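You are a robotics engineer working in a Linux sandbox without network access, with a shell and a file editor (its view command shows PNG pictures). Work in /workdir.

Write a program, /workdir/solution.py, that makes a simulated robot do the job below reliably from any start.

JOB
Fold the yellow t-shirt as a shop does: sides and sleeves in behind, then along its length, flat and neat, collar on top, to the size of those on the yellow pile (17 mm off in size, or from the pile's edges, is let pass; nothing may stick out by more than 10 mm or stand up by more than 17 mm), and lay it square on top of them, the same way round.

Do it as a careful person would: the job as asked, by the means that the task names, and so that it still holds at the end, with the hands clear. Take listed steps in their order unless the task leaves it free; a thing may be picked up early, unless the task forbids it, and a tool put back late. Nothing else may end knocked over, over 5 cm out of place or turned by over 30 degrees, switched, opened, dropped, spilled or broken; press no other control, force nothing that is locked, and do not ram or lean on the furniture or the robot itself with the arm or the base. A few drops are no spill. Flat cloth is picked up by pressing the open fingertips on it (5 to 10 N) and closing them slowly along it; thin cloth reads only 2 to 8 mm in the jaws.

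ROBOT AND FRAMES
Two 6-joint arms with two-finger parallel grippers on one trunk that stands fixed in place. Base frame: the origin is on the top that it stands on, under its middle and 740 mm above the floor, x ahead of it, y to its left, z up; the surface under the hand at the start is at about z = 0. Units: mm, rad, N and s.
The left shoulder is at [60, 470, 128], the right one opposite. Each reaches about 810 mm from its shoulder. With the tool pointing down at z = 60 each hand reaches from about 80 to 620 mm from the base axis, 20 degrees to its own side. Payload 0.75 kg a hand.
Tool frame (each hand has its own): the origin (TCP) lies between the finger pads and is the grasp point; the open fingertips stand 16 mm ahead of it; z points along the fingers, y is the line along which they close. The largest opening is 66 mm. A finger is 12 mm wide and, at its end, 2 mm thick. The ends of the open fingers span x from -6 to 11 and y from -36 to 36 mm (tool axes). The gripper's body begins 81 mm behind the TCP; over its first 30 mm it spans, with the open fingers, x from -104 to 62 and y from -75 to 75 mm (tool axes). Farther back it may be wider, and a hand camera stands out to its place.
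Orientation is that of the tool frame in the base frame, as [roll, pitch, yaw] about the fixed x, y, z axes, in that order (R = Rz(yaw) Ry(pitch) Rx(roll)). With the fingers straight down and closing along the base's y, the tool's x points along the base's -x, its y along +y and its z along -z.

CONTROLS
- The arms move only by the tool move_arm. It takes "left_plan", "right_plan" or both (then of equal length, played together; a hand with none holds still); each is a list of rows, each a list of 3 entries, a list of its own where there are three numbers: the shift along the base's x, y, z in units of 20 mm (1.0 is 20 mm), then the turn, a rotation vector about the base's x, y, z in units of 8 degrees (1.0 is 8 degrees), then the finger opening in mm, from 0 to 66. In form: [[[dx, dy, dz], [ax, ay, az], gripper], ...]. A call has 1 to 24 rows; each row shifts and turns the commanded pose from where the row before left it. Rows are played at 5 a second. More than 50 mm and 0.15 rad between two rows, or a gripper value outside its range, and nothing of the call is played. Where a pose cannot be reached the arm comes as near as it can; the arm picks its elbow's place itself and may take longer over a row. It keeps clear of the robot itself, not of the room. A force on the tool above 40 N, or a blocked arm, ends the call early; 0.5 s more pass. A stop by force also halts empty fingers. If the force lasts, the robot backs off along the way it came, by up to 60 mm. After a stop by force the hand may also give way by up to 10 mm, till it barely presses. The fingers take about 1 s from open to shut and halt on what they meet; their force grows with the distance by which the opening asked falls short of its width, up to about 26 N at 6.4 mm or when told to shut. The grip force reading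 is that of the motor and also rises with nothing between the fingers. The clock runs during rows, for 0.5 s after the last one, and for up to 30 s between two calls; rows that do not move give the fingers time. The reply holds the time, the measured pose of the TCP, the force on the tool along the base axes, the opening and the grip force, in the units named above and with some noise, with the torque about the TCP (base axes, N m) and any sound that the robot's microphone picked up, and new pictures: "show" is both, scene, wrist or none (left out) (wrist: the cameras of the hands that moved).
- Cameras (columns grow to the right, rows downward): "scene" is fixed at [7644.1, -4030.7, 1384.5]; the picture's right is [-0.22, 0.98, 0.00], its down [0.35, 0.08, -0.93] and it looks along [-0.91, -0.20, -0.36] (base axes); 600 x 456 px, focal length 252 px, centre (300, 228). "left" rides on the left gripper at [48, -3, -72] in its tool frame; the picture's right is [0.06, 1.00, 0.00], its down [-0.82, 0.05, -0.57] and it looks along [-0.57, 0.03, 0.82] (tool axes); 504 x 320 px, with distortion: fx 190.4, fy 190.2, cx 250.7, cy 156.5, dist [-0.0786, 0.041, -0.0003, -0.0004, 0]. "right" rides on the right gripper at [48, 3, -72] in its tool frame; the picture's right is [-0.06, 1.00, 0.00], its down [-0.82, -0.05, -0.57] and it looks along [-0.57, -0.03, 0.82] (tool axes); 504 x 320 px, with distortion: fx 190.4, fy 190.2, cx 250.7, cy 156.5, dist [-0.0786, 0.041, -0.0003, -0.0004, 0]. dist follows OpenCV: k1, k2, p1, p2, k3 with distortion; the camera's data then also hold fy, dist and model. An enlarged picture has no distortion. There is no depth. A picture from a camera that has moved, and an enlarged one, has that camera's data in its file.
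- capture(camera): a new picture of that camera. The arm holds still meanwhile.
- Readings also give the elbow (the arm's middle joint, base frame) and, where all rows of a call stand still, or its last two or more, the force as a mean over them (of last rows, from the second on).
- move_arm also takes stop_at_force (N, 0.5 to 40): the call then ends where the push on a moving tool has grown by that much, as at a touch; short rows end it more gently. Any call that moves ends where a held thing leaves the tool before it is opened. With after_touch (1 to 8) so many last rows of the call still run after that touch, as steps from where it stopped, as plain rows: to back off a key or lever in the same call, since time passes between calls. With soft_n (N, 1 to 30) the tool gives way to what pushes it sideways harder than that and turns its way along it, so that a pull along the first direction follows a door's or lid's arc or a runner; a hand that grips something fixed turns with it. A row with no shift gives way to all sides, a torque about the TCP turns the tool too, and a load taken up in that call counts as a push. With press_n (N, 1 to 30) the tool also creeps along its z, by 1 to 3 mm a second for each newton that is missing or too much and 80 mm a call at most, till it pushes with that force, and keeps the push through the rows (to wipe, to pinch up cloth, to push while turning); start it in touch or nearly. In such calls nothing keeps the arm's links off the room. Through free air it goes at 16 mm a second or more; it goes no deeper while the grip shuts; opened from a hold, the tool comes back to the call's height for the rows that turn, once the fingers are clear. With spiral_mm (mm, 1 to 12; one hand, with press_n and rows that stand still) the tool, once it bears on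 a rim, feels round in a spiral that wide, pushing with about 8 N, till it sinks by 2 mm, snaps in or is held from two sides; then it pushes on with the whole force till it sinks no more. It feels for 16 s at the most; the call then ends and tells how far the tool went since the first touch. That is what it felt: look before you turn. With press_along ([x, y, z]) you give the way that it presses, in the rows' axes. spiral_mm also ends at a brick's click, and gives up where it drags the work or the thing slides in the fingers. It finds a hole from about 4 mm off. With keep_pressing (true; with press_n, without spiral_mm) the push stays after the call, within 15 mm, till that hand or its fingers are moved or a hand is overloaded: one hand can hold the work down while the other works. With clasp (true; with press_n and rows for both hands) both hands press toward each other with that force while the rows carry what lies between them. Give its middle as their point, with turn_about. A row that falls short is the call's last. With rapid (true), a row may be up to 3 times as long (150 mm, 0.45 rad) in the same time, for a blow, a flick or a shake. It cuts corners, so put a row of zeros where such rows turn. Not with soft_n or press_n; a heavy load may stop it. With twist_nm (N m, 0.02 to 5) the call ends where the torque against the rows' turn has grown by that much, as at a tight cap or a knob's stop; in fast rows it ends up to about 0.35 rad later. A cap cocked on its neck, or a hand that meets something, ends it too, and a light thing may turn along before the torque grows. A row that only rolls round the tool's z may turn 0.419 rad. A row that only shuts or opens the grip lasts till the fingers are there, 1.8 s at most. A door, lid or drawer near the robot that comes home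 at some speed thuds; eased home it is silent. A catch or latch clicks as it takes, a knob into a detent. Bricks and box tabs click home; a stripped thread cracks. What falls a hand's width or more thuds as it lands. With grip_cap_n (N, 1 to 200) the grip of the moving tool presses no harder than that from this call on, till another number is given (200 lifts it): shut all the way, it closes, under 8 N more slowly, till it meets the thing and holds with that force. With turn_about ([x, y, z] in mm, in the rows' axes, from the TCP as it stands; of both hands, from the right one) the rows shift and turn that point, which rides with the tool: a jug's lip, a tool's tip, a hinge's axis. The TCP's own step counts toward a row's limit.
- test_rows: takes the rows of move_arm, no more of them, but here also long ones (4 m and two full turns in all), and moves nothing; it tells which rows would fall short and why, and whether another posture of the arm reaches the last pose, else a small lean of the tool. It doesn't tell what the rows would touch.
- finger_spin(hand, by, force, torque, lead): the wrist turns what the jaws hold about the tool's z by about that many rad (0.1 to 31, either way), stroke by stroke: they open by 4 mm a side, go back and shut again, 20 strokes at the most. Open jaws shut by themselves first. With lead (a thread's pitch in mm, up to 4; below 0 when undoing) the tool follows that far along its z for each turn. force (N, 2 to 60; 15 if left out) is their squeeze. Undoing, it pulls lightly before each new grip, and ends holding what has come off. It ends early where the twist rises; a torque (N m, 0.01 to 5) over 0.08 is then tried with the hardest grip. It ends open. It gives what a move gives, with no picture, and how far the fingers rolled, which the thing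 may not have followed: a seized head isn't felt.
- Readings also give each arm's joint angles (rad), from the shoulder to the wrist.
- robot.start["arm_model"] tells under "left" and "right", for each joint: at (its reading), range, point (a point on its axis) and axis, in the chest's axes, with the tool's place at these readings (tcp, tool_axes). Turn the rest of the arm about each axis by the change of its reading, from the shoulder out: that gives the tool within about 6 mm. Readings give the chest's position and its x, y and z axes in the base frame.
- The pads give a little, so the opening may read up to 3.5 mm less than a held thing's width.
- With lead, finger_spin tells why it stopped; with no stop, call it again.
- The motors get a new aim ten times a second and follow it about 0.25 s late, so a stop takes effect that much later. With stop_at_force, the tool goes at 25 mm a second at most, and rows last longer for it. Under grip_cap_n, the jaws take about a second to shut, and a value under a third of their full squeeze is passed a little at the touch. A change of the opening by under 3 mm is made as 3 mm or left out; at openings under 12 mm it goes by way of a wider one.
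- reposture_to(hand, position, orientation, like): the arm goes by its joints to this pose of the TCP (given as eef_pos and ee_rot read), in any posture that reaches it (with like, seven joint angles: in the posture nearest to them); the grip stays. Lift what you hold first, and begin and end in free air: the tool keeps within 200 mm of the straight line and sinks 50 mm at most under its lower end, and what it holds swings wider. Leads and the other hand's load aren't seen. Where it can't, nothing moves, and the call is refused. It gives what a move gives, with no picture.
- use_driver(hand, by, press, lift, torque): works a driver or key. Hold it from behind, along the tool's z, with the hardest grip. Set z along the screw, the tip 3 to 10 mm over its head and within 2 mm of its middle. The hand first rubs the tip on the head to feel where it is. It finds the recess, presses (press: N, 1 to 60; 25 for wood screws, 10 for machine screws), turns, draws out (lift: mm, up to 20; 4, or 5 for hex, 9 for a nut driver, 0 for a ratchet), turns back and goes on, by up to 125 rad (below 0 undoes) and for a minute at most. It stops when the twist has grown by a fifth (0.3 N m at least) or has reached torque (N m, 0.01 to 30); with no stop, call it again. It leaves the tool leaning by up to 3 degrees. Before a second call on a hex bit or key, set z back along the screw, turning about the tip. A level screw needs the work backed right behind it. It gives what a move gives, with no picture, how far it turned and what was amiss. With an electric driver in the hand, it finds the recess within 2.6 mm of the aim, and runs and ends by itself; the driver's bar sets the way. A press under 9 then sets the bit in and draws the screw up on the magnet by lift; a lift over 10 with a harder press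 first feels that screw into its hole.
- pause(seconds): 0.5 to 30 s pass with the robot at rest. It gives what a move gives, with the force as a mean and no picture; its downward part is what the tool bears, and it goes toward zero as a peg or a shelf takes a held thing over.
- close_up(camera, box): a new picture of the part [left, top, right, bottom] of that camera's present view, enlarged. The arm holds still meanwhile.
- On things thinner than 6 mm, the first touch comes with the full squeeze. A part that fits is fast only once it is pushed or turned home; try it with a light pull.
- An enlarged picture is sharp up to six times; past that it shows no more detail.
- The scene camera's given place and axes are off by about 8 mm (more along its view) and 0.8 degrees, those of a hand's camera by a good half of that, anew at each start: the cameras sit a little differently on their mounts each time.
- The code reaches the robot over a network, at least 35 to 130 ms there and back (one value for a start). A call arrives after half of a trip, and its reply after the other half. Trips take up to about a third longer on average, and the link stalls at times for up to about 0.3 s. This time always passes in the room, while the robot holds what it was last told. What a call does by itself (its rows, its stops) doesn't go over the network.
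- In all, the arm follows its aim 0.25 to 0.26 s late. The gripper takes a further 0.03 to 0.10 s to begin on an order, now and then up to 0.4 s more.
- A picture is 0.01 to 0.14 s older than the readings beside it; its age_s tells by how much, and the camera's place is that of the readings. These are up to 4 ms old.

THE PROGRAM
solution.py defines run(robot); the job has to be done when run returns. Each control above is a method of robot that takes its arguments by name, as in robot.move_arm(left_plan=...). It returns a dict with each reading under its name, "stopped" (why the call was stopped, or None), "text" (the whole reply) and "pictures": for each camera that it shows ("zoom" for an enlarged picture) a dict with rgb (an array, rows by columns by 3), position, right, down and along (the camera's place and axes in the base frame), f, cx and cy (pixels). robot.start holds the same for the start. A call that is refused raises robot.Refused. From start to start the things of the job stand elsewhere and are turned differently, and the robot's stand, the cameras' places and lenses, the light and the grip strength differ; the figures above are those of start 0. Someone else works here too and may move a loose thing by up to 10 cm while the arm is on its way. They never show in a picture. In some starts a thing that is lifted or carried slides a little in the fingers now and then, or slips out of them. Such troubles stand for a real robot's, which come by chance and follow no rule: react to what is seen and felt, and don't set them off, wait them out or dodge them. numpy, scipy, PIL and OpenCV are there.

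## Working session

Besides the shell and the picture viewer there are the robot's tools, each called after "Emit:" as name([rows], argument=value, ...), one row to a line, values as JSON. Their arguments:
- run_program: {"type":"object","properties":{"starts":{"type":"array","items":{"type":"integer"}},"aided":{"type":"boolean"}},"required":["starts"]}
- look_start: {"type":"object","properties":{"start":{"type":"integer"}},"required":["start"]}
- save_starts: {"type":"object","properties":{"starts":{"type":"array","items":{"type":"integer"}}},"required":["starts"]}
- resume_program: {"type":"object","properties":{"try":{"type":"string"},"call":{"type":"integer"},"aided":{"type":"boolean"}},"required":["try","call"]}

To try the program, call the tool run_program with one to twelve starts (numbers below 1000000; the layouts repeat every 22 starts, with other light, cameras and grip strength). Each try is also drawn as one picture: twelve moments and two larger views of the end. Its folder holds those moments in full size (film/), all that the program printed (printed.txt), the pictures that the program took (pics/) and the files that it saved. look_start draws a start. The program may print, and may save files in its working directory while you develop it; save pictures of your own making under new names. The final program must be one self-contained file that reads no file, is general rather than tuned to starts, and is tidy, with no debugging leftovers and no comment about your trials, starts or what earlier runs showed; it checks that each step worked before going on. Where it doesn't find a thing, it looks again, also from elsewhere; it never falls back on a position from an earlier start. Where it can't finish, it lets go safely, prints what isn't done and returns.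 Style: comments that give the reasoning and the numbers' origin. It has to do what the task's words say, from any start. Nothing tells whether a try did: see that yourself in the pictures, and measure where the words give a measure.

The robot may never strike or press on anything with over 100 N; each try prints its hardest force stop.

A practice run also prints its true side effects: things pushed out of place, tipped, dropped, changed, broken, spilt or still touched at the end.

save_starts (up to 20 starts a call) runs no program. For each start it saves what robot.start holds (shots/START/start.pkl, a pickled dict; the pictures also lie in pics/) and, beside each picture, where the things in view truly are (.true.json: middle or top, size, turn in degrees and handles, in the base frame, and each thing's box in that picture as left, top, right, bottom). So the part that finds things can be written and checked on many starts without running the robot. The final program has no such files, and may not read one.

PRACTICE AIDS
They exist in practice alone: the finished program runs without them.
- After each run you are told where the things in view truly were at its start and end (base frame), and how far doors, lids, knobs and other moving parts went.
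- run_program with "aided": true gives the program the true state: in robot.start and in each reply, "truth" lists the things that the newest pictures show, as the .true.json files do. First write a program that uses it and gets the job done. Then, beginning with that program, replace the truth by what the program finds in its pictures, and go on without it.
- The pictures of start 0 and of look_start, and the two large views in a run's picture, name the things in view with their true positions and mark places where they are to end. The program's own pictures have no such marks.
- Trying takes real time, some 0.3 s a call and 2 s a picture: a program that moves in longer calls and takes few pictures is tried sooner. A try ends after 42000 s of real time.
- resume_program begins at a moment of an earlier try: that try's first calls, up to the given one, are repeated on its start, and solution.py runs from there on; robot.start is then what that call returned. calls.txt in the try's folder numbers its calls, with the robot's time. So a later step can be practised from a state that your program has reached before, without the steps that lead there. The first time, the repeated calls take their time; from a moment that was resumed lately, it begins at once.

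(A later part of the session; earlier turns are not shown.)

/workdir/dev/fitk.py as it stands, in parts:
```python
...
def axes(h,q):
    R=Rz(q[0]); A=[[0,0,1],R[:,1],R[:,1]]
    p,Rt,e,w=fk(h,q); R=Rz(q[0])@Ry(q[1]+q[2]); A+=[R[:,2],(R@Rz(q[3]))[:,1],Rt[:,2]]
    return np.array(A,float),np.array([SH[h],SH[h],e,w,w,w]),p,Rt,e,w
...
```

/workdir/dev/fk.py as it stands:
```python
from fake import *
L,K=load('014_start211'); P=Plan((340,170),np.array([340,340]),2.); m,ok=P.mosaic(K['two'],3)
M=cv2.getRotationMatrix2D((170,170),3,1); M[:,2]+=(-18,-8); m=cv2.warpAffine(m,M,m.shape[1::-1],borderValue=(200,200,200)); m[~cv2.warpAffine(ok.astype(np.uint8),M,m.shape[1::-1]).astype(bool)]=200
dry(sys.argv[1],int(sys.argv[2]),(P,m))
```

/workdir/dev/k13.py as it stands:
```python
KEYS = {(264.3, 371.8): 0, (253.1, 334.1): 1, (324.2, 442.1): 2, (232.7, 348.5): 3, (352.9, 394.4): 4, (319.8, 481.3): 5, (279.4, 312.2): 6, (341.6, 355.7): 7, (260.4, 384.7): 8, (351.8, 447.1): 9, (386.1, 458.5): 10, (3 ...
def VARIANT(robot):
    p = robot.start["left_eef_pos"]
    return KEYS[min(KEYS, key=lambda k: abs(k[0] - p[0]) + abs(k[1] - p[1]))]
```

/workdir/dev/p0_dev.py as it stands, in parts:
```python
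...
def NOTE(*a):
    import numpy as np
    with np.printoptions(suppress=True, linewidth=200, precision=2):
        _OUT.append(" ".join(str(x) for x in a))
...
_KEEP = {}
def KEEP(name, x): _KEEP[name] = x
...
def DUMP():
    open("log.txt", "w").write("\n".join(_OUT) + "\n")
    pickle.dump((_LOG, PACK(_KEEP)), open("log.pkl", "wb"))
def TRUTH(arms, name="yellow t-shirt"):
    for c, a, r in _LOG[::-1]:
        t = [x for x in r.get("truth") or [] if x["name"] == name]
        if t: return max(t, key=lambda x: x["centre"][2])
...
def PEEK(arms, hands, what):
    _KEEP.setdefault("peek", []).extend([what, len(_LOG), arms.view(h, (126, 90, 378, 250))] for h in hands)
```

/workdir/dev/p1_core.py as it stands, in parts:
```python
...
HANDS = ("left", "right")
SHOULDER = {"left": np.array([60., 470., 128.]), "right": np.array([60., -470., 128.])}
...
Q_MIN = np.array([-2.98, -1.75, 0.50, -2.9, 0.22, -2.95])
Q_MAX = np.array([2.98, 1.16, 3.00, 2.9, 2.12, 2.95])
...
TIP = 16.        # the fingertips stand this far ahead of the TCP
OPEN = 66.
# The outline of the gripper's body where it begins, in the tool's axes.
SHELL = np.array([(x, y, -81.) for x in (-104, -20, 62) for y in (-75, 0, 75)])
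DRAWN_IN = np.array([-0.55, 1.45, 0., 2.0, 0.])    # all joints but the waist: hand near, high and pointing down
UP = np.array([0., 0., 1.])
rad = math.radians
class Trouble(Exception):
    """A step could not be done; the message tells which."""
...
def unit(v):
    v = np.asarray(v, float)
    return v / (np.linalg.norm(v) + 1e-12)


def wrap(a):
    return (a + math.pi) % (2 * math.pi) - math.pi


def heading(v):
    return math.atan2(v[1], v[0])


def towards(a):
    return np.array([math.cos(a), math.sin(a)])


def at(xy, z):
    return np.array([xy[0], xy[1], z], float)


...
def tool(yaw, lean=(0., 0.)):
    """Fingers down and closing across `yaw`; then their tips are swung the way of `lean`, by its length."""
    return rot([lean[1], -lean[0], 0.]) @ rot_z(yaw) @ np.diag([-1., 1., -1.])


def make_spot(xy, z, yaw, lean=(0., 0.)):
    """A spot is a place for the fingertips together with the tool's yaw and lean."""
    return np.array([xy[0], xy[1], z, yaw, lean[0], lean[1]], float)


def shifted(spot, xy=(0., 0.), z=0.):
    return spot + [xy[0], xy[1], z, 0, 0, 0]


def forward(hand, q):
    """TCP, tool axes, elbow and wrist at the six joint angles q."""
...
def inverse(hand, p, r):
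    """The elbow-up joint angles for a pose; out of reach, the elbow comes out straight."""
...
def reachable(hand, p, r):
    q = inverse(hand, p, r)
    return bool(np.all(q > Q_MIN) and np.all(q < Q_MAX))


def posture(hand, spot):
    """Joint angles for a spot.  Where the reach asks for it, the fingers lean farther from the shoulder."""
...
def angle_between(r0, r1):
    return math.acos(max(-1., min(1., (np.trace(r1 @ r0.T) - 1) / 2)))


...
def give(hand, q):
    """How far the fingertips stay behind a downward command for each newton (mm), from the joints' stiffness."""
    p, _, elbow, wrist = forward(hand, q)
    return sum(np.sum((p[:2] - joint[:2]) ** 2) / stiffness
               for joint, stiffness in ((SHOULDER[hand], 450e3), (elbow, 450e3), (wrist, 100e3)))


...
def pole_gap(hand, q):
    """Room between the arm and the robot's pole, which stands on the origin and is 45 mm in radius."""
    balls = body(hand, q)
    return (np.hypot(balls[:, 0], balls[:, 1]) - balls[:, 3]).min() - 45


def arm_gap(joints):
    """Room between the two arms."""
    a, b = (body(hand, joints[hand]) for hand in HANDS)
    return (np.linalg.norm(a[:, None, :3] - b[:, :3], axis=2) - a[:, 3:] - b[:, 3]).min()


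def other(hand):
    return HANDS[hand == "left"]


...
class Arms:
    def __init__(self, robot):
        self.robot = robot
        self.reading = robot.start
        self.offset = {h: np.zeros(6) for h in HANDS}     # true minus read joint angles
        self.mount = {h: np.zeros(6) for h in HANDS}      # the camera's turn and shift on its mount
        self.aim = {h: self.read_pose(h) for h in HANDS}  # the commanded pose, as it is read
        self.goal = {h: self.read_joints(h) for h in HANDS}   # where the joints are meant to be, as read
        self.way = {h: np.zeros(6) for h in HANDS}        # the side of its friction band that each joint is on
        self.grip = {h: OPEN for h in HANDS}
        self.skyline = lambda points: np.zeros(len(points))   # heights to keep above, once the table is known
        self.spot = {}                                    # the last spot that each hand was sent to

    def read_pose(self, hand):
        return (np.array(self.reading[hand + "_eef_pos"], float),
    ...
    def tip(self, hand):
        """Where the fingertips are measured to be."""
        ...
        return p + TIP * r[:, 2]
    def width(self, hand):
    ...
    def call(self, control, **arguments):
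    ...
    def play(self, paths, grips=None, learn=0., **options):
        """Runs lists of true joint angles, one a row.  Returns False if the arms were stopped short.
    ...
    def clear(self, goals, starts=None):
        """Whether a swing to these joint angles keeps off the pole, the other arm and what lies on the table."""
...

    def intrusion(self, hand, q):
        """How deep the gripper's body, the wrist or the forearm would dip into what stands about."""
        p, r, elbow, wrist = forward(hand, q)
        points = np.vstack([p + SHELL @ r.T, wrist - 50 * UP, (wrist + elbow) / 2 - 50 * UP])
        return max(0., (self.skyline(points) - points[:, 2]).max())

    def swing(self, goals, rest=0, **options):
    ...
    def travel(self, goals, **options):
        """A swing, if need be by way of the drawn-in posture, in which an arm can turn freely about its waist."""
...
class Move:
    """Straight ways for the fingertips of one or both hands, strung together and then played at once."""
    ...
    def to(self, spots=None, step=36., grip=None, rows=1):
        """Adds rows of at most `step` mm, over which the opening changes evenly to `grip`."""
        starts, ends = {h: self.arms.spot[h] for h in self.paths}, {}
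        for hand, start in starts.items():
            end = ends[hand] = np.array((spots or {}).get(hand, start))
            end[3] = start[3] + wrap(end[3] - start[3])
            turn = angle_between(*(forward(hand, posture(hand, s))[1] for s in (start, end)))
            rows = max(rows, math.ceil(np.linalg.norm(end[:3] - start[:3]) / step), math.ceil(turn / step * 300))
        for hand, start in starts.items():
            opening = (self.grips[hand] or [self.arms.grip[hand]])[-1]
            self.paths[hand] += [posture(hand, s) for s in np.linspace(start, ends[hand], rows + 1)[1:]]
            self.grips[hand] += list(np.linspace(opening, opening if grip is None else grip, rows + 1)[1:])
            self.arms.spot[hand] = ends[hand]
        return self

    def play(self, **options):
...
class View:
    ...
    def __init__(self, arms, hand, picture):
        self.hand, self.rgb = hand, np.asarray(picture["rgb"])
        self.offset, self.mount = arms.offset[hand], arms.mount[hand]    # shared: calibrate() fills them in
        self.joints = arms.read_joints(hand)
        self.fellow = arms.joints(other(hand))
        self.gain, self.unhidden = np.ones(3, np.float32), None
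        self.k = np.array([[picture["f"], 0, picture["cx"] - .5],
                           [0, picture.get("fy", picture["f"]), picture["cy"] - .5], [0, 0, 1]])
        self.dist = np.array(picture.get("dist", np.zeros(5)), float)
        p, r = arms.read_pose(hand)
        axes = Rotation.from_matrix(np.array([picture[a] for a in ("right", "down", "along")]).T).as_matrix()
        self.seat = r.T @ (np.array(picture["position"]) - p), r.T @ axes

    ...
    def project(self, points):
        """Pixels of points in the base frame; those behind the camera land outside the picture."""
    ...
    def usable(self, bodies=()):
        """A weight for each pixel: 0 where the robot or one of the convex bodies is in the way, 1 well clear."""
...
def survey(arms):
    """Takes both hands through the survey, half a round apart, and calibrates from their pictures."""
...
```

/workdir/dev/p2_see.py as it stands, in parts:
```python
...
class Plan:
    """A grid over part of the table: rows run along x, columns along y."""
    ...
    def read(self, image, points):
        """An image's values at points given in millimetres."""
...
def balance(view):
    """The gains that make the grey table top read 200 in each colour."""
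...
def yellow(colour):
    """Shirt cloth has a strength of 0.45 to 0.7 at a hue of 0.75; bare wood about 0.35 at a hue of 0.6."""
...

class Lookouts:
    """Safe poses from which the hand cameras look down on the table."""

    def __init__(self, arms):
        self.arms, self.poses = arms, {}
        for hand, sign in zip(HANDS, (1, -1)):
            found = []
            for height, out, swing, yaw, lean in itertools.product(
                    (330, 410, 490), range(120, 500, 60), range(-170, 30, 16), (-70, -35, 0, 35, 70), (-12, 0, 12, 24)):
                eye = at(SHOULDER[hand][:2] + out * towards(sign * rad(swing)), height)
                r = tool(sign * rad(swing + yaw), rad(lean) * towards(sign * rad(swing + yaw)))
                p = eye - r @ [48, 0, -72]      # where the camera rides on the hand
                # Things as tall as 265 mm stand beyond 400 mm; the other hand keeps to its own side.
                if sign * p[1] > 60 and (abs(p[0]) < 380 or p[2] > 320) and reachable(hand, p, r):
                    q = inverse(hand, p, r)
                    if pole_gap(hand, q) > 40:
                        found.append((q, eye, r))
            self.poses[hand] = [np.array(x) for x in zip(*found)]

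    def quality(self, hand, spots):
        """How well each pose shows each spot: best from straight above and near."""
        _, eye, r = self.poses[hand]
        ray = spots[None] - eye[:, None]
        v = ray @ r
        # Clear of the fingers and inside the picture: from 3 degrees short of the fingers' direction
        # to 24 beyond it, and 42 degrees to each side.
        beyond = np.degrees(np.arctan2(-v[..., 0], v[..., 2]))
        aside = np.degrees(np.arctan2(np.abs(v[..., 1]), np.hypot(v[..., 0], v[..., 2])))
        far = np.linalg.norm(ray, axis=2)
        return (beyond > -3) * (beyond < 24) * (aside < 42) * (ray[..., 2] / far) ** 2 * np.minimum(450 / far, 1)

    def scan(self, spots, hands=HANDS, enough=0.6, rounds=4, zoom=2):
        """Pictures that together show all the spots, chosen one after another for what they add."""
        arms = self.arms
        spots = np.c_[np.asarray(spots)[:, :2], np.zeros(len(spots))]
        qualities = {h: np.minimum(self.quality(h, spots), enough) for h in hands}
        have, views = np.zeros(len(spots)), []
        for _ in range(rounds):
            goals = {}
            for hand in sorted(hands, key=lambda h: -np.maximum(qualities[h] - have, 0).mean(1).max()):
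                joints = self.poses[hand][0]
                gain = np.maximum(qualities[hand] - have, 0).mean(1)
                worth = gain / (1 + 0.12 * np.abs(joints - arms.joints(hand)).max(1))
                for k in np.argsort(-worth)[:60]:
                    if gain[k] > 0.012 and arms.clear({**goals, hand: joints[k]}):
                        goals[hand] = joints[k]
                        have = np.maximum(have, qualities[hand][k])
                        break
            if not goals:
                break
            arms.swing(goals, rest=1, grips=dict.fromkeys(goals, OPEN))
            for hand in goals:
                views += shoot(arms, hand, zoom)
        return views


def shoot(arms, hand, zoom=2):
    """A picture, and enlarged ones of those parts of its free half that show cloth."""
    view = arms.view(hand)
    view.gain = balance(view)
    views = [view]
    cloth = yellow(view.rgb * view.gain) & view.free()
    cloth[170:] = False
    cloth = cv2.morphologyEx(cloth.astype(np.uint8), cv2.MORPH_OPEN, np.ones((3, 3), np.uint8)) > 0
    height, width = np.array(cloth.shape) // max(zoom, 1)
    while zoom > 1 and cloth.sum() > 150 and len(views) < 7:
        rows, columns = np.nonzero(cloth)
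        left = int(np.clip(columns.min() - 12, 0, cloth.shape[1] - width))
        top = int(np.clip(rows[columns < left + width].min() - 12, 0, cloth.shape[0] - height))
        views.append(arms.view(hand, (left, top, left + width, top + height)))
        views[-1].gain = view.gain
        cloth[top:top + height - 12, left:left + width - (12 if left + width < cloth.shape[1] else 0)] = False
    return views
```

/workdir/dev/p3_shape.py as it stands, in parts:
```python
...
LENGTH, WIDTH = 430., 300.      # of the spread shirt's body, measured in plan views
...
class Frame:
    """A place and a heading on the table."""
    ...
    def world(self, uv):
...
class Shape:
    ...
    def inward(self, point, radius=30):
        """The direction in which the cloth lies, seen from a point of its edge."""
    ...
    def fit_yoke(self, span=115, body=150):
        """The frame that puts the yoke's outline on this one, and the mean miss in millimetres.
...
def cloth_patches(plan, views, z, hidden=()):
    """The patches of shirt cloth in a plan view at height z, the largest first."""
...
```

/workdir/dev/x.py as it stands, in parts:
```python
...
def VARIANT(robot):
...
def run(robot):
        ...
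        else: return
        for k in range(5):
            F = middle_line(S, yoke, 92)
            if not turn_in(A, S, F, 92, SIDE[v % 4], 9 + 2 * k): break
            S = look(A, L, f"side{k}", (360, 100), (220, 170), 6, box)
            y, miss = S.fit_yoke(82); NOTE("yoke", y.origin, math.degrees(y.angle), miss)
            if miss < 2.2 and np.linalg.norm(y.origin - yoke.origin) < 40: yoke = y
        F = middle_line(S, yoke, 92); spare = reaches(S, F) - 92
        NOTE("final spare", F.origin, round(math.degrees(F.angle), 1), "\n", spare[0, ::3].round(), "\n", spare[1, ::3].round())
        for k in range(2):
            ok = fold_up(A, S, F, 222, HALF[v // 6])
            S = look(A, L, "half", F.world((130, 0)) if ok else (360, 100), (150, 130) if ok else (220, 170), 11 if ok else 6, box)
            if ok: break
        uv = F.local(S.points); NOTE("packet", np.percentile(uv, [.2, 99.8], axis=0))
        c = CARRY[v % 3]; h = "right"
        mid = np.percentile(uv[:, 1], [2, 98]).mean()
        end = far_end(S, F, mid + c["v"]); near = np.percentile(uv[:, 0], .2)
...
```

View /tmp/b.png

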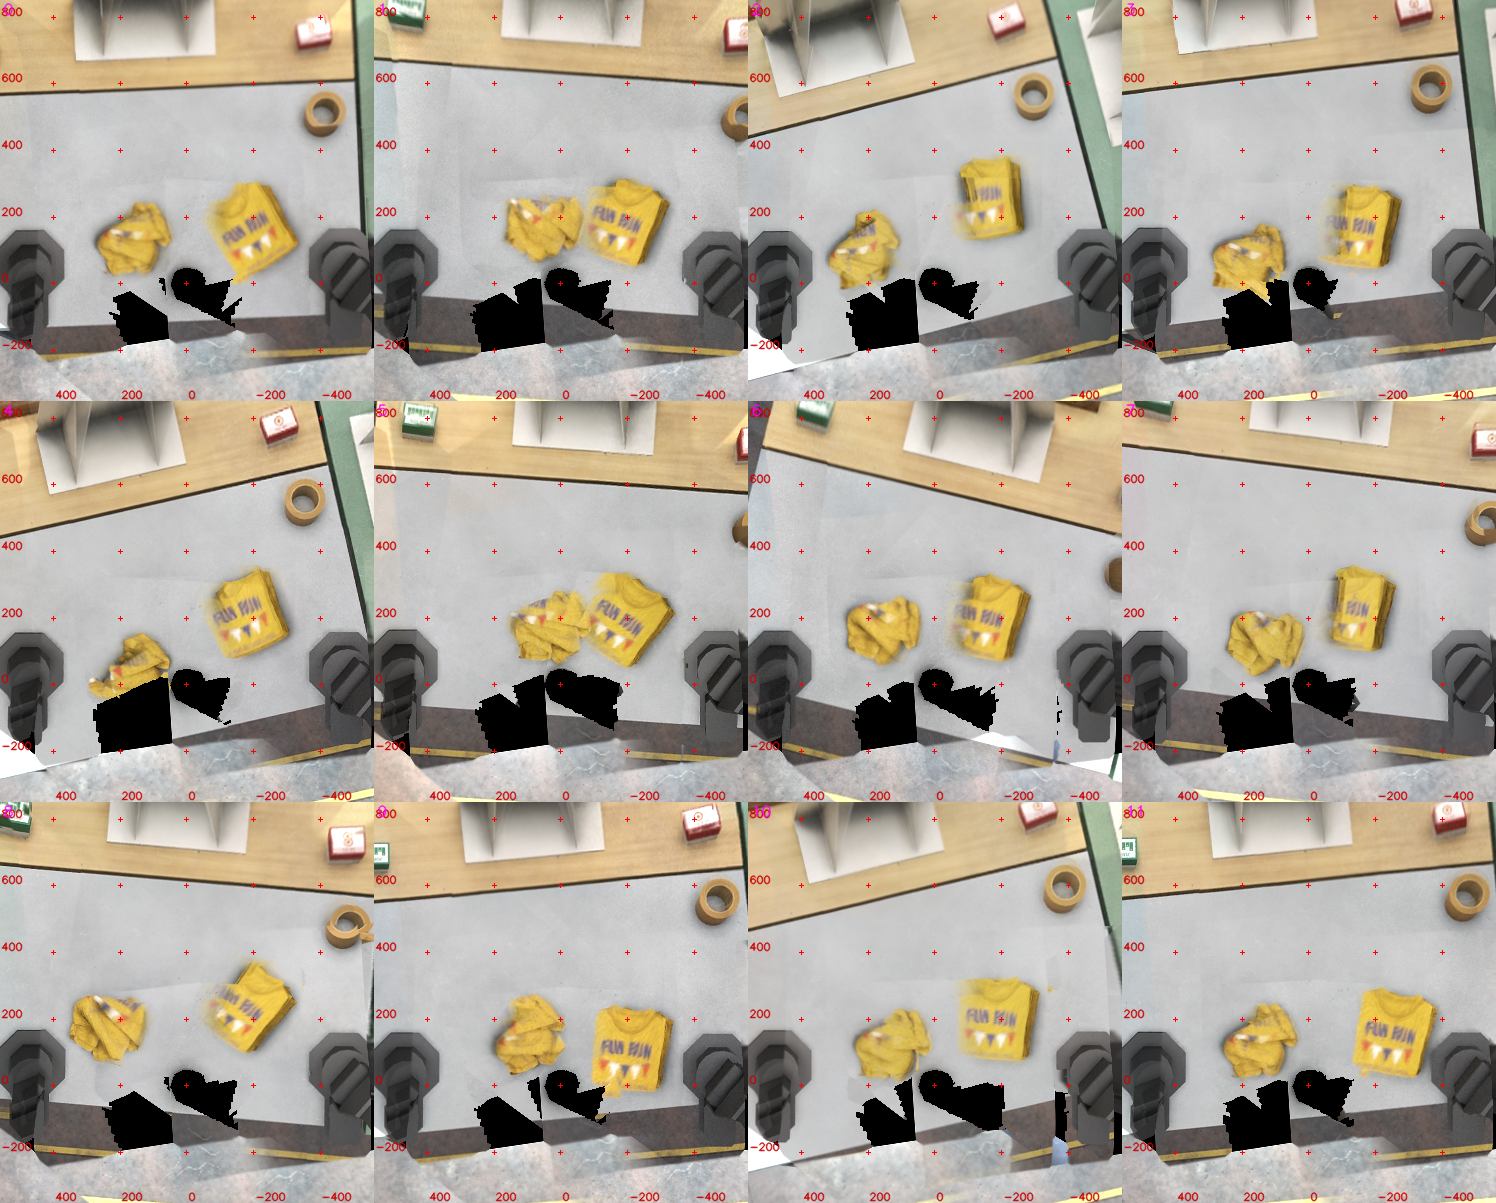

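View /tmp/a.png

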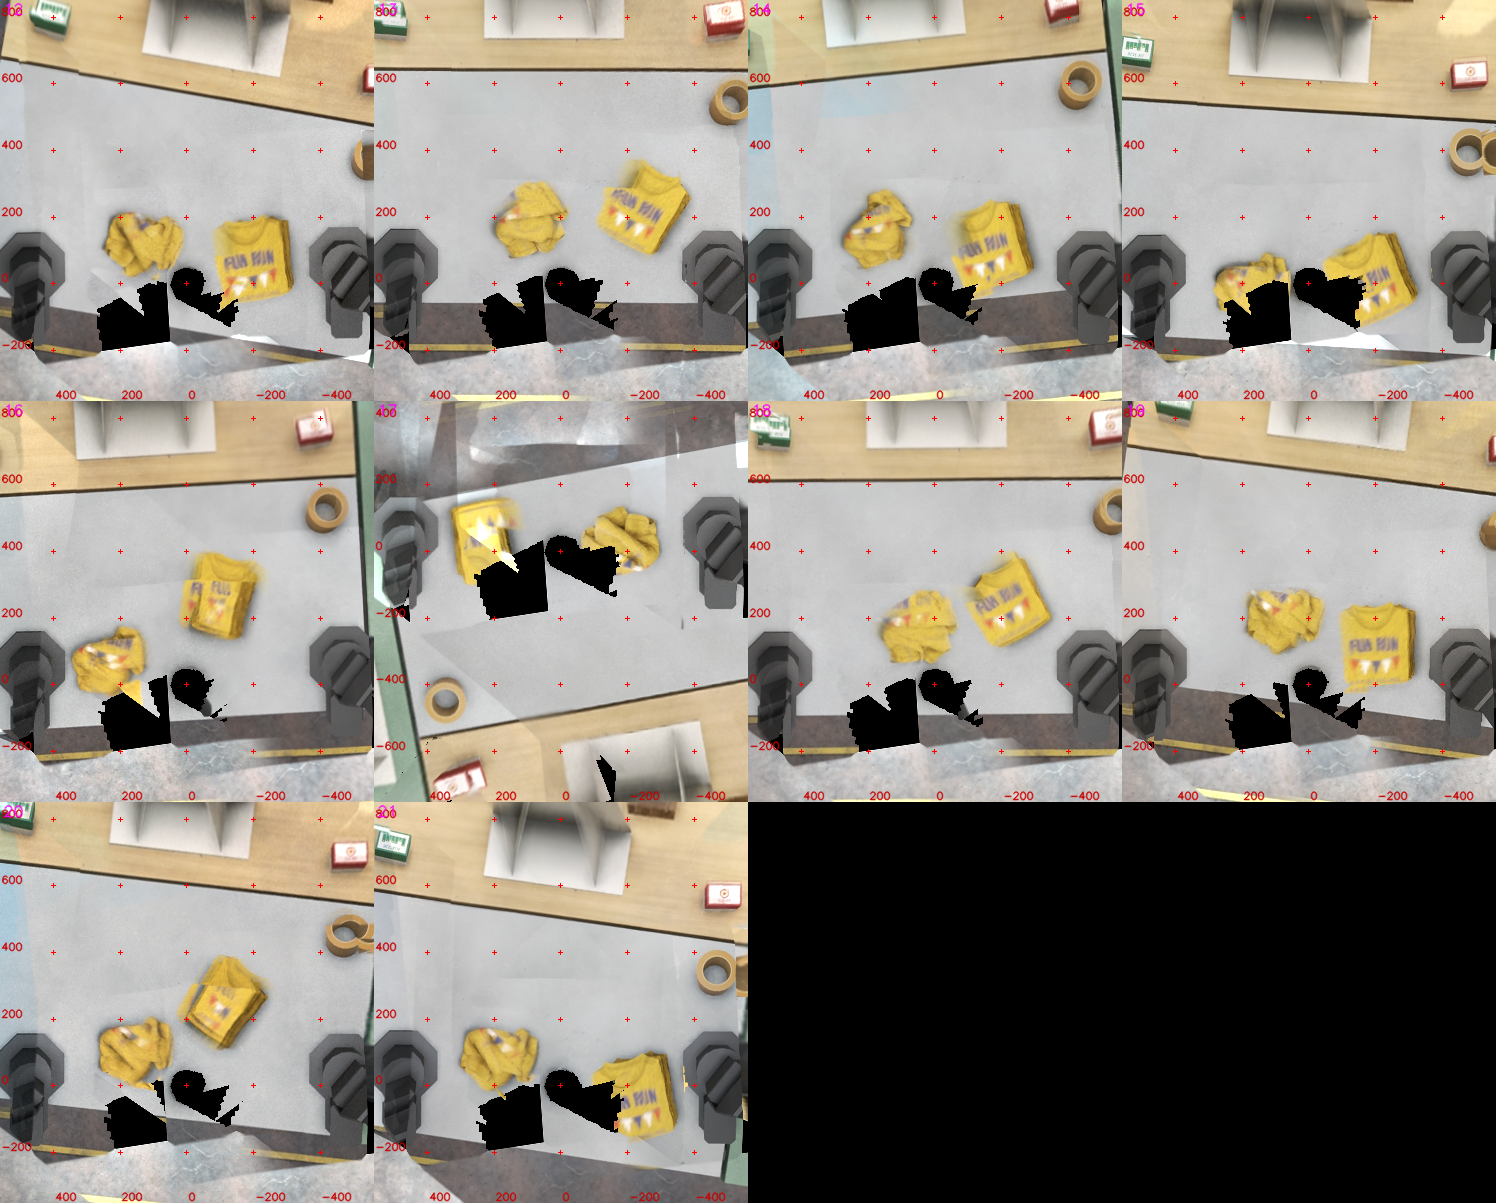

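```bash
cd /workdir/dev; cp p4_hands.py old/p4_016.txt; cp p5_fold.py old/p5_016.txt; cp p2_see.py old/p2_016.txt
python3 - <<'E'
import re
s=open('p1_core.py').read()
s=s.replace("""        self.spot = {}                                    # the last spot that each hand was sent to
""","""        self.spot = {}                                    # the last spot that each hand was sent to
        self.gain = {h: np.ones(3, np.float32) for h in HANDS}    # takes out each camera's colour cast
""")
s=s.replace("self.gain, self.unhidden = np.ones(3, np.float32), None","self.gain, self.unhidden = arms.gain[hand], None")
s=s.replace("""SHELL = np.array([(x, y, -81.) for x in (-104, -20, 62) for y in (-75, 0, 75)])""","""SHELL = np.array([(x, y, -81.) for x in (-104, -20, 62) for y in (-75, 0, 75)])""")
open('p1_core.py','w').write(s)
s=open('p2_see.py').read()
a=s.index("class Lookouts:"); b=s.index("def shoot(")
s=s[:a]+'''class Lookouts:
    """Safe poses from which the hand cameras look down on the table."""

    def __init__(self, arms):
        self.arms, self.poses = arms, {}
        for hand, sign in zip(HANDS, (1, -1)):
            found = []
            for height, out, swing, (yaw, lean) in itertools.product(
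                    (260, 330, 410, 490), range(130, 620, 60), range(-165, 20, 12),
                    # With the hand turned round, the camera gets farthest out and still looks straight down.
                    [*itertools.product((-70, -35, 0, 35, 70), (-12, 0, 14)), (-140, -22), (140, -22)]):
                eye = at(SHOULDER[hand][:2] + out * towards(sign * rad(swing)), height)
                r = tool(sign * rad(swing + yaw), rad(lean) * towards(sign * rad(swing + yaw)))
                p = eye - r @ [48, 0, -72]      # where the camera rides on the hand
                if sign * p[1] > 20 and (height > 300 or out > 450) and reachable(hand, p, r):
                    q = inverse(hand, p, r)
                    if pole_gap(hand, q) > 40:
                        found.append((q, eye, r))
            self.poses[hand] = [np.array(x) for x in zip(*found)]

    def quality(self, hand, spots):
        """How well each pose shows each spot: best from straight above and near."""
        _, eye, r = self.poses[hand]
        ray = (spots[None] - eye[:, None]).astype(np.float32)
        v = ray @ r.astype(np.float32)
        # Clear of the fingers and inside the picture: from 2 degrees short of the fingers' direction
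        # to 23 beyond it, and 42 degrees to each side.
        inside = (-v[..., 0] > -0.035 * v[..., 2]) & (-v[..., 0] < 0.42 * v[..., 2]) & (np.abs(v[..., 1]) < 0.9 * v[..., 2])
        far = np.linalg.norm(ray, axis=2)
        return inside * (0.3 + 0.7 * (ray[..., 2] / far) ** 4) * np.minimum(480 / far, 1)

    def scan(self, spots, z=0., hands=HANDS, enough=0.8, rounds=4, zoom=2):
        """Pictures that together show all the spots, chosen one after another for what they add."""
        arms = self.arms
        spots = np.c_[np.asarray(spots)[:, :2], np.full(len(spots), z)]
        qualities = {h: np.minimum(self.quality(h, spots), enough) for h in hands}
        have, views = np.zeros(len(spots)), []
        for _ in range(rounds):
            goals = {}
            for hand in sorted(hands, key=lambda h: -np.maximum(qualities[h] - have, 0).mean(1).max()):
                joints = self.poses[hand][0]
                gain = np.maximum(qualities[hand] - have, 0).mean(1)
                worth = gain / (1 + 0.08 * np.abs(joints - arms.joints(hand)).max(1))
                safe = (k for k in np.argsort(-worth)[:400] if gain[k] > 0.006 and arms.intrusion(hand, joints[k], 40) == 0)
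                for k in itertools.islice(safe, 40):
                    if arms.clear({**goals, hand: joints[k]}):
                        goals[hand] = joints[k]
                        have = np.maximum(have, qualities[hand][k])
                        break
            if not goals:
                break
            arms.swing(goals, rest=1, grips=dict.fromkeys(goals, OPEN))
            for hand in goals:
                views += shoot(arms, hand, zoom)
        return views


'''+s[b:]
s=s.replace("    view.gain = balance(view)\n","    view.gain = arms.gain[hand] = balance(view)\n").replace("        views[-1].gain = view.gain\n","")
open('p2_see.py','w').write(s)
s=open('p1_core.py').read()
s=s.replace('''    def intrusion(self, hand, q):
        """How deep the gripper's body, the wrist or the forearm would dip into what stands about."""
        p, r, elbow, wrist = forward(hand, q)
        points = np.vstack([p + SHELL @ r.T, wrist - 50 * UP, (wrist + elbow) / 2 - 50 * UP])
        return max(0., (self.skyline(points) - points[:, 2]).max())
''','''    def intrusion(self, hand, q, headroom=0.):
        """How deep the gripper's body, the wrist or the forearm would dip into what stands about.

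        If headroom is asked for, the fingertips count too.
        """
        p, r, elbow, wrist = forward(hand, q)
        points = np.vstack([p + SHELL @ r.T, wrist - 50 * UP, (wrist + elbow) / 2 - 50 * UP]
                           + ([p + TIP * r[:, 2]] if headroom else []))
        return max(0., (self.skyline(points) + headroom - points[:, 2]).max())
''')
open('p1_core.py','w').write(s)
E
cat > p4_hands.py <<'E'


# ---------------------------------------------------------------------------
# Handling cloth: choosing how to hold the hand, pinching and letting go.
# ---------------------------------------------------------------------------
HOPELESS = 14.     # a strain from which on a spot is taken to be out of reach


def strain(arms, hand, spot, forced=1., beside=None):
    """How awkward a spot is for a hand.

    `forced` weighs each rad by which the reach turns the tool; `beside` is the other arm's posture.
    """
    q = posture(hand, spot)
    p, r = forward(hand, q)[:2]
    crowding = 0. if beside is None else max(0., 30 - arm_gap({hand: q, other(hand): beside}))
    return (np.linalg.norm(p + TIP * r[:, 2] - spot[:3]) + 100 * np.maximum(np.maximum(Q_MIN - q, q - Q_MAX), 0).sum()
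            + 0.6 * max(0., 18 - pole_gap(hand, q)) + 0.5 * arms.intrusion(hand, q) + 0.4 * crowding
            + 0.25 * q[5] ** 2 + forced * angle_between(r, tool(spot[3], spot[4:])))


def easiest(options, trouble):
    """Of (cost, thing) pairs, the thing whose cost plus trouble is least, and that sum."""
    best, least = None, math.inf
    for cost, thing in sorted(options, key=lambda option: option[0]):
        if cost >= least:
            break
        cost += trouble(thing)
        if cost < least:
            best, least = thing, cost
    return best, least


def landing(arms, hand, xy, z, across, slack=rad(45), lean=(0., 0.), dip=0., beside=None):
    """The easiest spot, and its strain, at which both fingertips meet the table, closing about along `across`.

    The tool leans only about its closing line, so that the tips stay level, but for `dip`, by which the
    finger that closes in the direction of `across` stands lower than the other.
    """
    options = []
    for turn, side, pitch in itertools.product(np.linspace(-slack, slack, 7), (-1, 1),
                                               np.radians([-30, -20, -10, 0, 10, 20, 28, 35, 41, 46])):
        yaw = across + turn + side * math.pi / 2
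        spot = make_spot(xy, z, yaw, pitch * towards(yaw) + dip * towards(across + turn))
        options.append(((turn / rad(25)) ** 2 + np.sum((pitch * towards(yaw) - lean) ** 2) / rad(28) ** 2, spot))
    return easiest(options, lambda spot: strain(arms, hand, spot, 50, beside))


def aloft(arms, hand, xy, z, yaw, lean=(0., 0.), beside=None):
    """The easiest spot near the wished yaw and lean for a hand that already holds cloth, and its strain."""
    extras = [np.zeros(2)] + [rad(size) * towards(rad(way)) for size in (15, 30, 45, 60) for way in range(0, 360, 30)]
    options = [((turn / rad(25)) ** 2 + extra @ extra / rad(35) ** 2, make_spot(xy, z, yaw + turn, lean + extra))
               for turn in np.radians([0, -20, 20, -40, 40]) for extra in extras]
    return easiest(options, lambda spot: strain(arms, hand, spot, 1, beside))


def inward_leans(points):
    """Two grippers are too bulky to stand upright less than 260 mm apart: the lean that each then needs."""
    line = (points["left"] - points["right"])[:2]
    lean = rad(26) * min(1.1, max(0., (260 - np.linalg.norm(line)) / 120)) * unit(line)
    return {"left": -lean, "right": lean}


def farther_first(points):
    """The hands, the one that has the longer reach first."""
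    return sorted(HANDS, key=lambda h: -np.linalg.norm(points[h][:2] - SHOULDER[h][:2]))


def both_aloft(arms, points, z, yaws):
    """Spots for two hands that hold cloth and keep clear of each other, and the greater of their strains."""
    spots, worst, beside, leans = {}, 0., None, inward_leans(points)
    for hand in farther_first(points):
        spots[hand], cost = aloft(arms, hand, points[hand], z, yaws[hand], leans[hand], beside)
        worst, beside = max(worst, cost), posture(hand, spots[hand])
    return spots, worst


class Grip:
    """A pinch at the cloth's edge.

    The inner finger presses on the cloth, a bite's length inside the edge, and stays there.  The outer one
    comes down on the bare table, a little lower, and sweeps the edge up against it, with all its layers.
    """

    def __init__(self, arms, hand, edge, inward, bite, z=2., lean=(0., 0.), slack=rad(45), beside=None):
        self.bite, self.opening = bite, min(OPEN, bite + 16)
        self.spot, self.cost = landing(arms, hand, edge + bite * inward, z, heading(inward), slack, lean, rad(6), beside)
        self.inward = inward
        closing = towards(self.spot[3] + math.pi / 2)
        self.drift = closing * np.sign(closing @ inward) * (self.opening / 2 - 1.5)

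    def start(self):
        """The spot at which the open fingers come down."""
        return shifted(self.spot, -self.drift)

    def correct(self, view, height):
        """Shifts the grip to where a close picture shows the edge, which lies at about that height."""
        steps = np.arange(-32., 42)
        along = np.array([-self.inward[1], self.inward[0]])
        xy = self.spot[:2] + (steps[:, None, None] - self.bite) * self.inward + np.arange(-4, 5, 2)[:, None] * along
        pixels = view.project(np.dstack([xy, np.full(xy.shape[:2], height)]))
        seen = cv2.remap(view.usable(), pixels, None, cv2.INTER_LINEAR).min(1) > 0.1
        cloth = yellow(cv2.remap(view.rgb, pixels, None, cv2.INTER_LINEAR) * view.gain).mean(1) > 0.5
        # From outside inwards: three steps of bare table, then, after a blurred one or two, four of cloth.
        edges = [k for k in range(5, len(steps) - 4)
                 if seen[k - 5:k + 4].all() and cloth[k:k + 4].all() and not cloth[k - 5:k - 2].any()]
        NOTE("  edge", view.hand, steps[edges[0]] if edges else None, int(seen.sum()))  # DEV
        if edges:
            self.spot = shifted(self.spot, (steps[edges[0]] - 0.5) * self.inward)


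def stand_off(arms, spots):
    """Brings the open hands to 100 mm from their spots: back along the fingers, if there is room for that."""
    places = {}
    for hand, spot in spots.items():
        back = -100 * forward(hand, posture(hand, spot))[1][:, 2]
        places[hand] = easiest([(0, shifted(spot, back, max(back[2], 85))), (2, shifted(spot, z=100))],
                               lambda place: strain(arms, hand, place))[0]
    arms.travel({h: posture(h, s) for h, s in places.items()}, grips=dict.fromkeys(spots, OPEN), rest=1)
    arms.spot.update(places)


def pinch(arms, spots, openings, drifts=None, height=35., force=8.):
    """Presses the fingertips on the cloth and shuts them slowly, while the hands drift sideways.

    A halt over the spot takes out what the joints' friction has left of error.  The joints are springs,
    so the press is a command that lies below the table, by 2.5 mm more for what isn't known of its height.
    """
    Move(arms, spots).to({h: shifted(s, z=height) for h, s in spots.items()}, 20, openings, 5).play(learn=1)
    PEEK(arms, spots, "hover")  # DEV
    pressed = {h: shifted(s, z=-2.5 - force * give(h, posture(h, s))) for h, s in spots.items()}
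    shut = {h: shifted(s, (drifts or {}).get(h, (0, 0))) for h, s in pressed.items()}
    rows = math.ceil(max(arms.grip[h] for h in spots) / 7)
    if not Move(arms, spots).to(pressed, step=14).to().to(shut, grip=0, rows=rows).play():
        # Cloth that buckles between the fingers can pass for a lost hold, which ends the call.
        Move(arms, spots).to(grip=0).play()
    NOTE("pinched", {h: (arms.tip(h).round(1).tolist(), arms.width(h)) for h in spots})  # DEV


def take(arms, grips, edge_height, height=35.):
    """Has each hand look at its edge from close by, and pinch it.  Returns the hands that hold cloth."""
    stand_off(arms, {h: g.start() for h, g in grips.items()})
    for hand, grip in grips.items():
        view = arms.view(hand)
        _KEEP.setdefault("spy", []).append([len(_LOG), view, grip.spot.copy(), grip.inward, grip.bite, edge_height])  # DEV
        grip.correct(view, edge_height)
    pinch(arms, {h: g.start() for h, g in grips.items()}, {h: g.opening for h, g in grips.items()},
          {h: g.drift for h, g in grips.items()}, height)
    return [h for h in grips if holding(arms, [h])]


def holding(arms, hands):
    """Empty fingers read 0; even one layer of cloth keeps them 0.6 mm apart."""
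    return all(arms.width(h) > 0.4 for h in hands)


def let_go(arms, hands, opening=30., strokes=None):
    """Opens and rises.  A stroke is a sideways shift on the way up, which lays the pinched bit over."""
    PEEK(arms, hands, "held")  # DEV
    move = Move(arms, hands).to(grip=opening).to(rows=2)
    if strokes:
        move.to({h: shifted(arms.spot[h], strokes[h], 0.4 * np.linalg.norm(strokes[h])) for h in hands}, step=14)
    if not move.to({h: shifted(arms.spot[h], z=100) for h in hands}).play():
        Move(arms, hands).to(grip=opening).to({h: shifted(arms.spot[h], z=100) for h in hands}).play()


def stand_back(arms, *hands):
    arms.travel({h: np.r_[arms.joints(h)[0], DRAWN_IN] for h in hands})


def hang_and_lay(arms, end, side, way, span, length, shake=True, drag=25.):
    """Lifts what both hands hold till it hangs free, and draws it onto the table so that they end at `end`.

    `side` is the heading from the right hand to the left one, and `way` the direction of the drawing.
    Returns False if a hand has lost its hold.
    """
    held = {h: arms.spot[h] for h in HANDS}
    line = (held["left"] - held["right"])[:2]
    middle, top = (held["left"] + held["right"])[:2] / 2, length + 45
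    start, turn = end - way * (length + drag), wrap(side - heading(line))

    def pair(centre, z, width=span, share=1.):
        half = width / 2 * towards(heading(line) + share * turn)
        return both_aloft(arms, {"left": centre + half, "right": centre - half}, z,
                          {h: s[3] + share * turn for h, s in held.items()})[0]

    centre = start + way * 0.35 * length
    lift = Move(arms, HANDS).to({h: make_spot(s, 45, s[3], s[4:]) for h, s in held.items()})
    if not (lift.play() and holding(arms, HANDS)):
        return False
    move = Move(arms, HANDS).to(pair((middle + centre) / 2, 0.55 * top, min(span, np.linalg.norm(line) + 30), 0.7), 42)
    move.to(pair(centre, top), 42)
    if shake:
        for shift in (60, -60, 60, -60):
            move.to(pair(centre + way * shift, top, span - 10), 110)
    move.to(pair(start, top), 42).to(rows=2)
    move.to(pair(start + way * 25, length - 15), 42).to(pair(end - way * 45, 45), 42).to(pair(end, 12), 30)
    return move.play() and holding(arms, HANDS)
E
cat > p5_fold.py <<'E'


# ---------------------------------------------------------------------------
# Folding a shirt that lies spread and face down.
# ---------------------------------------------------------------------------
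STATIONS = np.arange(35., LENGTH - 10, 10)    # the u at which the sides are measured
APART = 68.      # where two hands hold the narrow shirt, each is this far from its middle line


def reaches(shape, frame, stations=STATIONS):
    """How far the cloth reaches out from the middle line at each station, for v > 0 and for v < 0."""
    u, v = frame.local(shape.outline).T
    near = np.abs(u - stations[:, None]) < 6
    return np.array([np.where(near, sign * v, 0).max(1) for sign in (1, -1)])


def ends(shape, frame, v, width=6):
    """The u at which the cloth begins and ends, at v from the middle line."""
    local = frame.local(shape.points)
    u = local[np.abs(local[:, 1] - v) < width, 0]
    return np.percentile(u, [0.5, 99.5])


def middle_line(shape, yoke):
    """The yoke's frame, turned half way towards the middle of the tail so that both flaps get wide enough."""
    tail = (STATIONS > 280) & (STATIONS < 390)
    one, two = reaches(shape, yoke)[:, tail]
    return Frame(yoke.origin, yoke.angle + 0.6 * np.median((one - two) / 2 / STATIONS[tail]))


def strip_line(shape, frame, stations=STATIONS[2:-3]):
    """The frame that runs midway between the two sides of the narrow shirt."""
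    one, two = reaches(shape, frame, stations)
    slope, offset = np.polyfit(stations, (one - two) / 2, 1)
    return Frame(frame.world((0, offset)), frame.angle + slope)


class Turn:
    """One hand's turning in of a side, by its outermost cloth between two values of u."""

    def __init__(self, arms, hand, shape, frame, sign, zone, half, style):
        self.arms, self.hand, self.frame, self.sign, self.half, self.style = arms, hand, frame, sign, half, style
        self.outward = sign * frame.axes[1]
        points = shape.plan.xy[shape.depth > 9]
        points = points[shape.inside(points + style["bite"] * self.outward) > 0]
        u, v = frame.local(points).T
        point = points[np.argmax(np.where((u > zone[0]) & (u < zone[1]), sign * v + zone[2] * u, -np.inf))]
        self.grip = Grip(arms, hand, point + style["bite"] * self.outward, -self.outward, style["bite"])

    def way(self):
        """The pinched point goes to its mirror image in the fold line, less what the fold's bend takes up."""
        spot = self.grip.spot
        u, out = self.frame.local(spot) * (1, self.sign)
        goal = min(2 * self.half - out + self.style["bend"], self.half - 14)
        height = 0.38 * (out - goal) + 12
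        self.note = (self.hand, self.sign, round(u), round(out), round(goal))  # DEV
        return [aloft(self.arms, self.hand, self.frame.world((u, self.sign * (out + share * (goal - out)))), z, spot[3],
                      (1 - share) * spot[4:] + share * self.style["to"] * self.outward)[0]
                for share, z in ((0.2, 0.8 * height), (0.65, height), (1, 13))]

    def postures(self):
        return [posture(self.hand, spot) for spot in [self.grip.start()] + self.way()]


def turn_in(arms, shape, frame, needs, half, style):
    """Turns in the first of the needed (side, zone), and another with the other hand if the two keep apart.

    Returns those that were held to the end.
    """
    turns = {h: Turn(arms, h, shape, frame, *needs[0], half, style) for h in HANDS}
    first = min(HANDS, key=lambda h: turns[h].grip.cost + 0.002 * np.linalg.norm(turns[h].grip.spot[:3] - SHOULDER[h]))
    if turns[first].grip.cost > HOPELESS:
        raise Trouble("a side of the shirt is out of reach")
    turns, jobs, second = {first: turns[first]}, {first: needs[0]}, other(first)
    for sign, zone in needs[1:]:
        if sign != needs[0][0] and zone != needs[0][1] and all(n[0] != sign for n in needs[:needs.index((sign, zone))]):
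            turn = Turn(arms, second, shape, frame, sign, zone, half, style)
            if turn.grip.cost < 6 and all(arm_gap({first: a, second: b}) > 35
                                          for a, b in zip(turns[first].postures(), turn.postures())):
                turns[second], jobs[second] = turn, (sign, zone)
                break
    else:
        stand_back(arms, second)
    held = take(arms, {h: t.grip for h, t in turns.items()}, 7)
    if held:
        ways, move = {h: turns[h].way() for h in held}, Move(arms, held)
        NOTE("  turn", [turns[h].note for h in held])  # DEV
        for k in range(3):
            move.to({h: way[k] for h, way in ways.items()}, step=30)
        move.play()
    done = [jobs[h] for h in held if holding(arms, [h])]
    let_go(arms, turns, 24, {h: -t.outward * style["stroke"] * (h in held) for h, t in turns.items()})
    return done


def smooth_in(arms, frame, sign, u, reach, half, force):
    """Rolls a flap farther in by stroking it: the fold moves by half of the stroke."""
    outward = sign * frame.axes[1]
    point = frame.world((u, sign * (reach - 18)))
    options = {h: landing(arms, h, point, 4, frame.angle, lean=-rad(10) * outward) for h in HANDS}
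    hand = min(HANDS, key=lambda h: options[h][1])
    spot, stroke = options[hand][0], -outward * min(2 * (reach - half) + 4, 44)
    NOTE("  smooth", hand, sign, u, round(reach), round(np.linalg.norm(stroke)))  # DEV
    stand_back(arms, other(hand))
    stand_off(arms, {hand: spot})
    Move(arms, [hand]).to({hand: shifted(spot, z=35)}, 24, 50).play(learn=1)
    pressed = shifted(spot, z=-force * give(hand, posture(hand, spot)))
    move = Move(arms, [hand]).to({hand: pressed}, 14).to({hand: shifted(pressed, stroke)}, 11).to()
    move.to({hand: shifted(spot, stroke, 100)}).play()


def pair_of_grips(arms, shape, frame, end, bite, z, middle=0.):
    """Grips for both hands at one end of the narrow shirt: 0 is the one of least u, 1 the other."""
    left = 1 if frame.axes[1][1] > 0 else -1
    edges = {h: frame.world((ends(shape, frame, v)[end], v))
             for h, v in zip(HANDS, (middle + left * APART, middle - left * APART))}
    grips, beside, leans = {}, None, inward_leans(edges)
    for hand in farther_first(edges):
        grips[hand] = Grip(arms, hand, edges[hand], frame.axes[0] * (1 - 2 * end), bite, z, leans[hand], beside=beside)
        beside = posture(hand, grips[hand].spot)
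    return grips


def fold_up(arms, shape, frame, line, end, style):
    """Folds the narrow shirt about u = line, by one of its ends."""
    grips = pair_of_grips(arms, shape, frame, end, style["bite"], 3)
    NOTE("half", {h: (frame.local(g.spot), g.spot[3:], g.cost) for h, g in grips.items()})  # DEV
    if len(take(arms, grips, 8)) < 2:
        let_go(arms, HANDS)
        return False
    held = {h: frame.local(g.spot) for h, g in grips.items()}
    height, move = style["arc"] * LENGTH / 2, Move(arms, HANDS)
    for share, z in ((0.03, 35), (0.25, 0.9 * height), (0.6, height), (0.9, 55), (1, 24)):
        points = {h: frame.world((u + share * 2 * (line - u), v)) for h, (u, v) in held.items()}
        move.to(both_aloft(arms, points, z, {h: g.spot[3] for h, g in grips.items()})[0], step=42)
    move.play()
    let_go(arms, HANDS, 26, {h: g.inward * style["stroke"] for h, g in grips.items()})
    return True
E
python3 - <<'E'
s=open('p1_core.py').read()
s=s.replace("""            self.grips[hand] += list(np.linspace(opening, opening if grip is None else grip, rows + 1)[1:])
""","""            wanted = grip[hand] if isinstance(grip, dict) else opening if grip is None else grip
            self.grips[hand] += list(np.linspace(opening, wanted, rows + 1)[1:])
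""")
open('p1_core.py','w').write(s)
E
cat > lib2.py <<'E'
def look(A, L, name, spots, z, hidden, zoom=2, rounds=3):
    if min(A.tip(h)[2] for h in HANDS) < 260 and arm_gap({h: A.joints(h) for h in HANDS}) < 120:
        stand_back(A, *HANDS)
    views = L.scan(spots, z, rounds=rounds, zoom=zoom)
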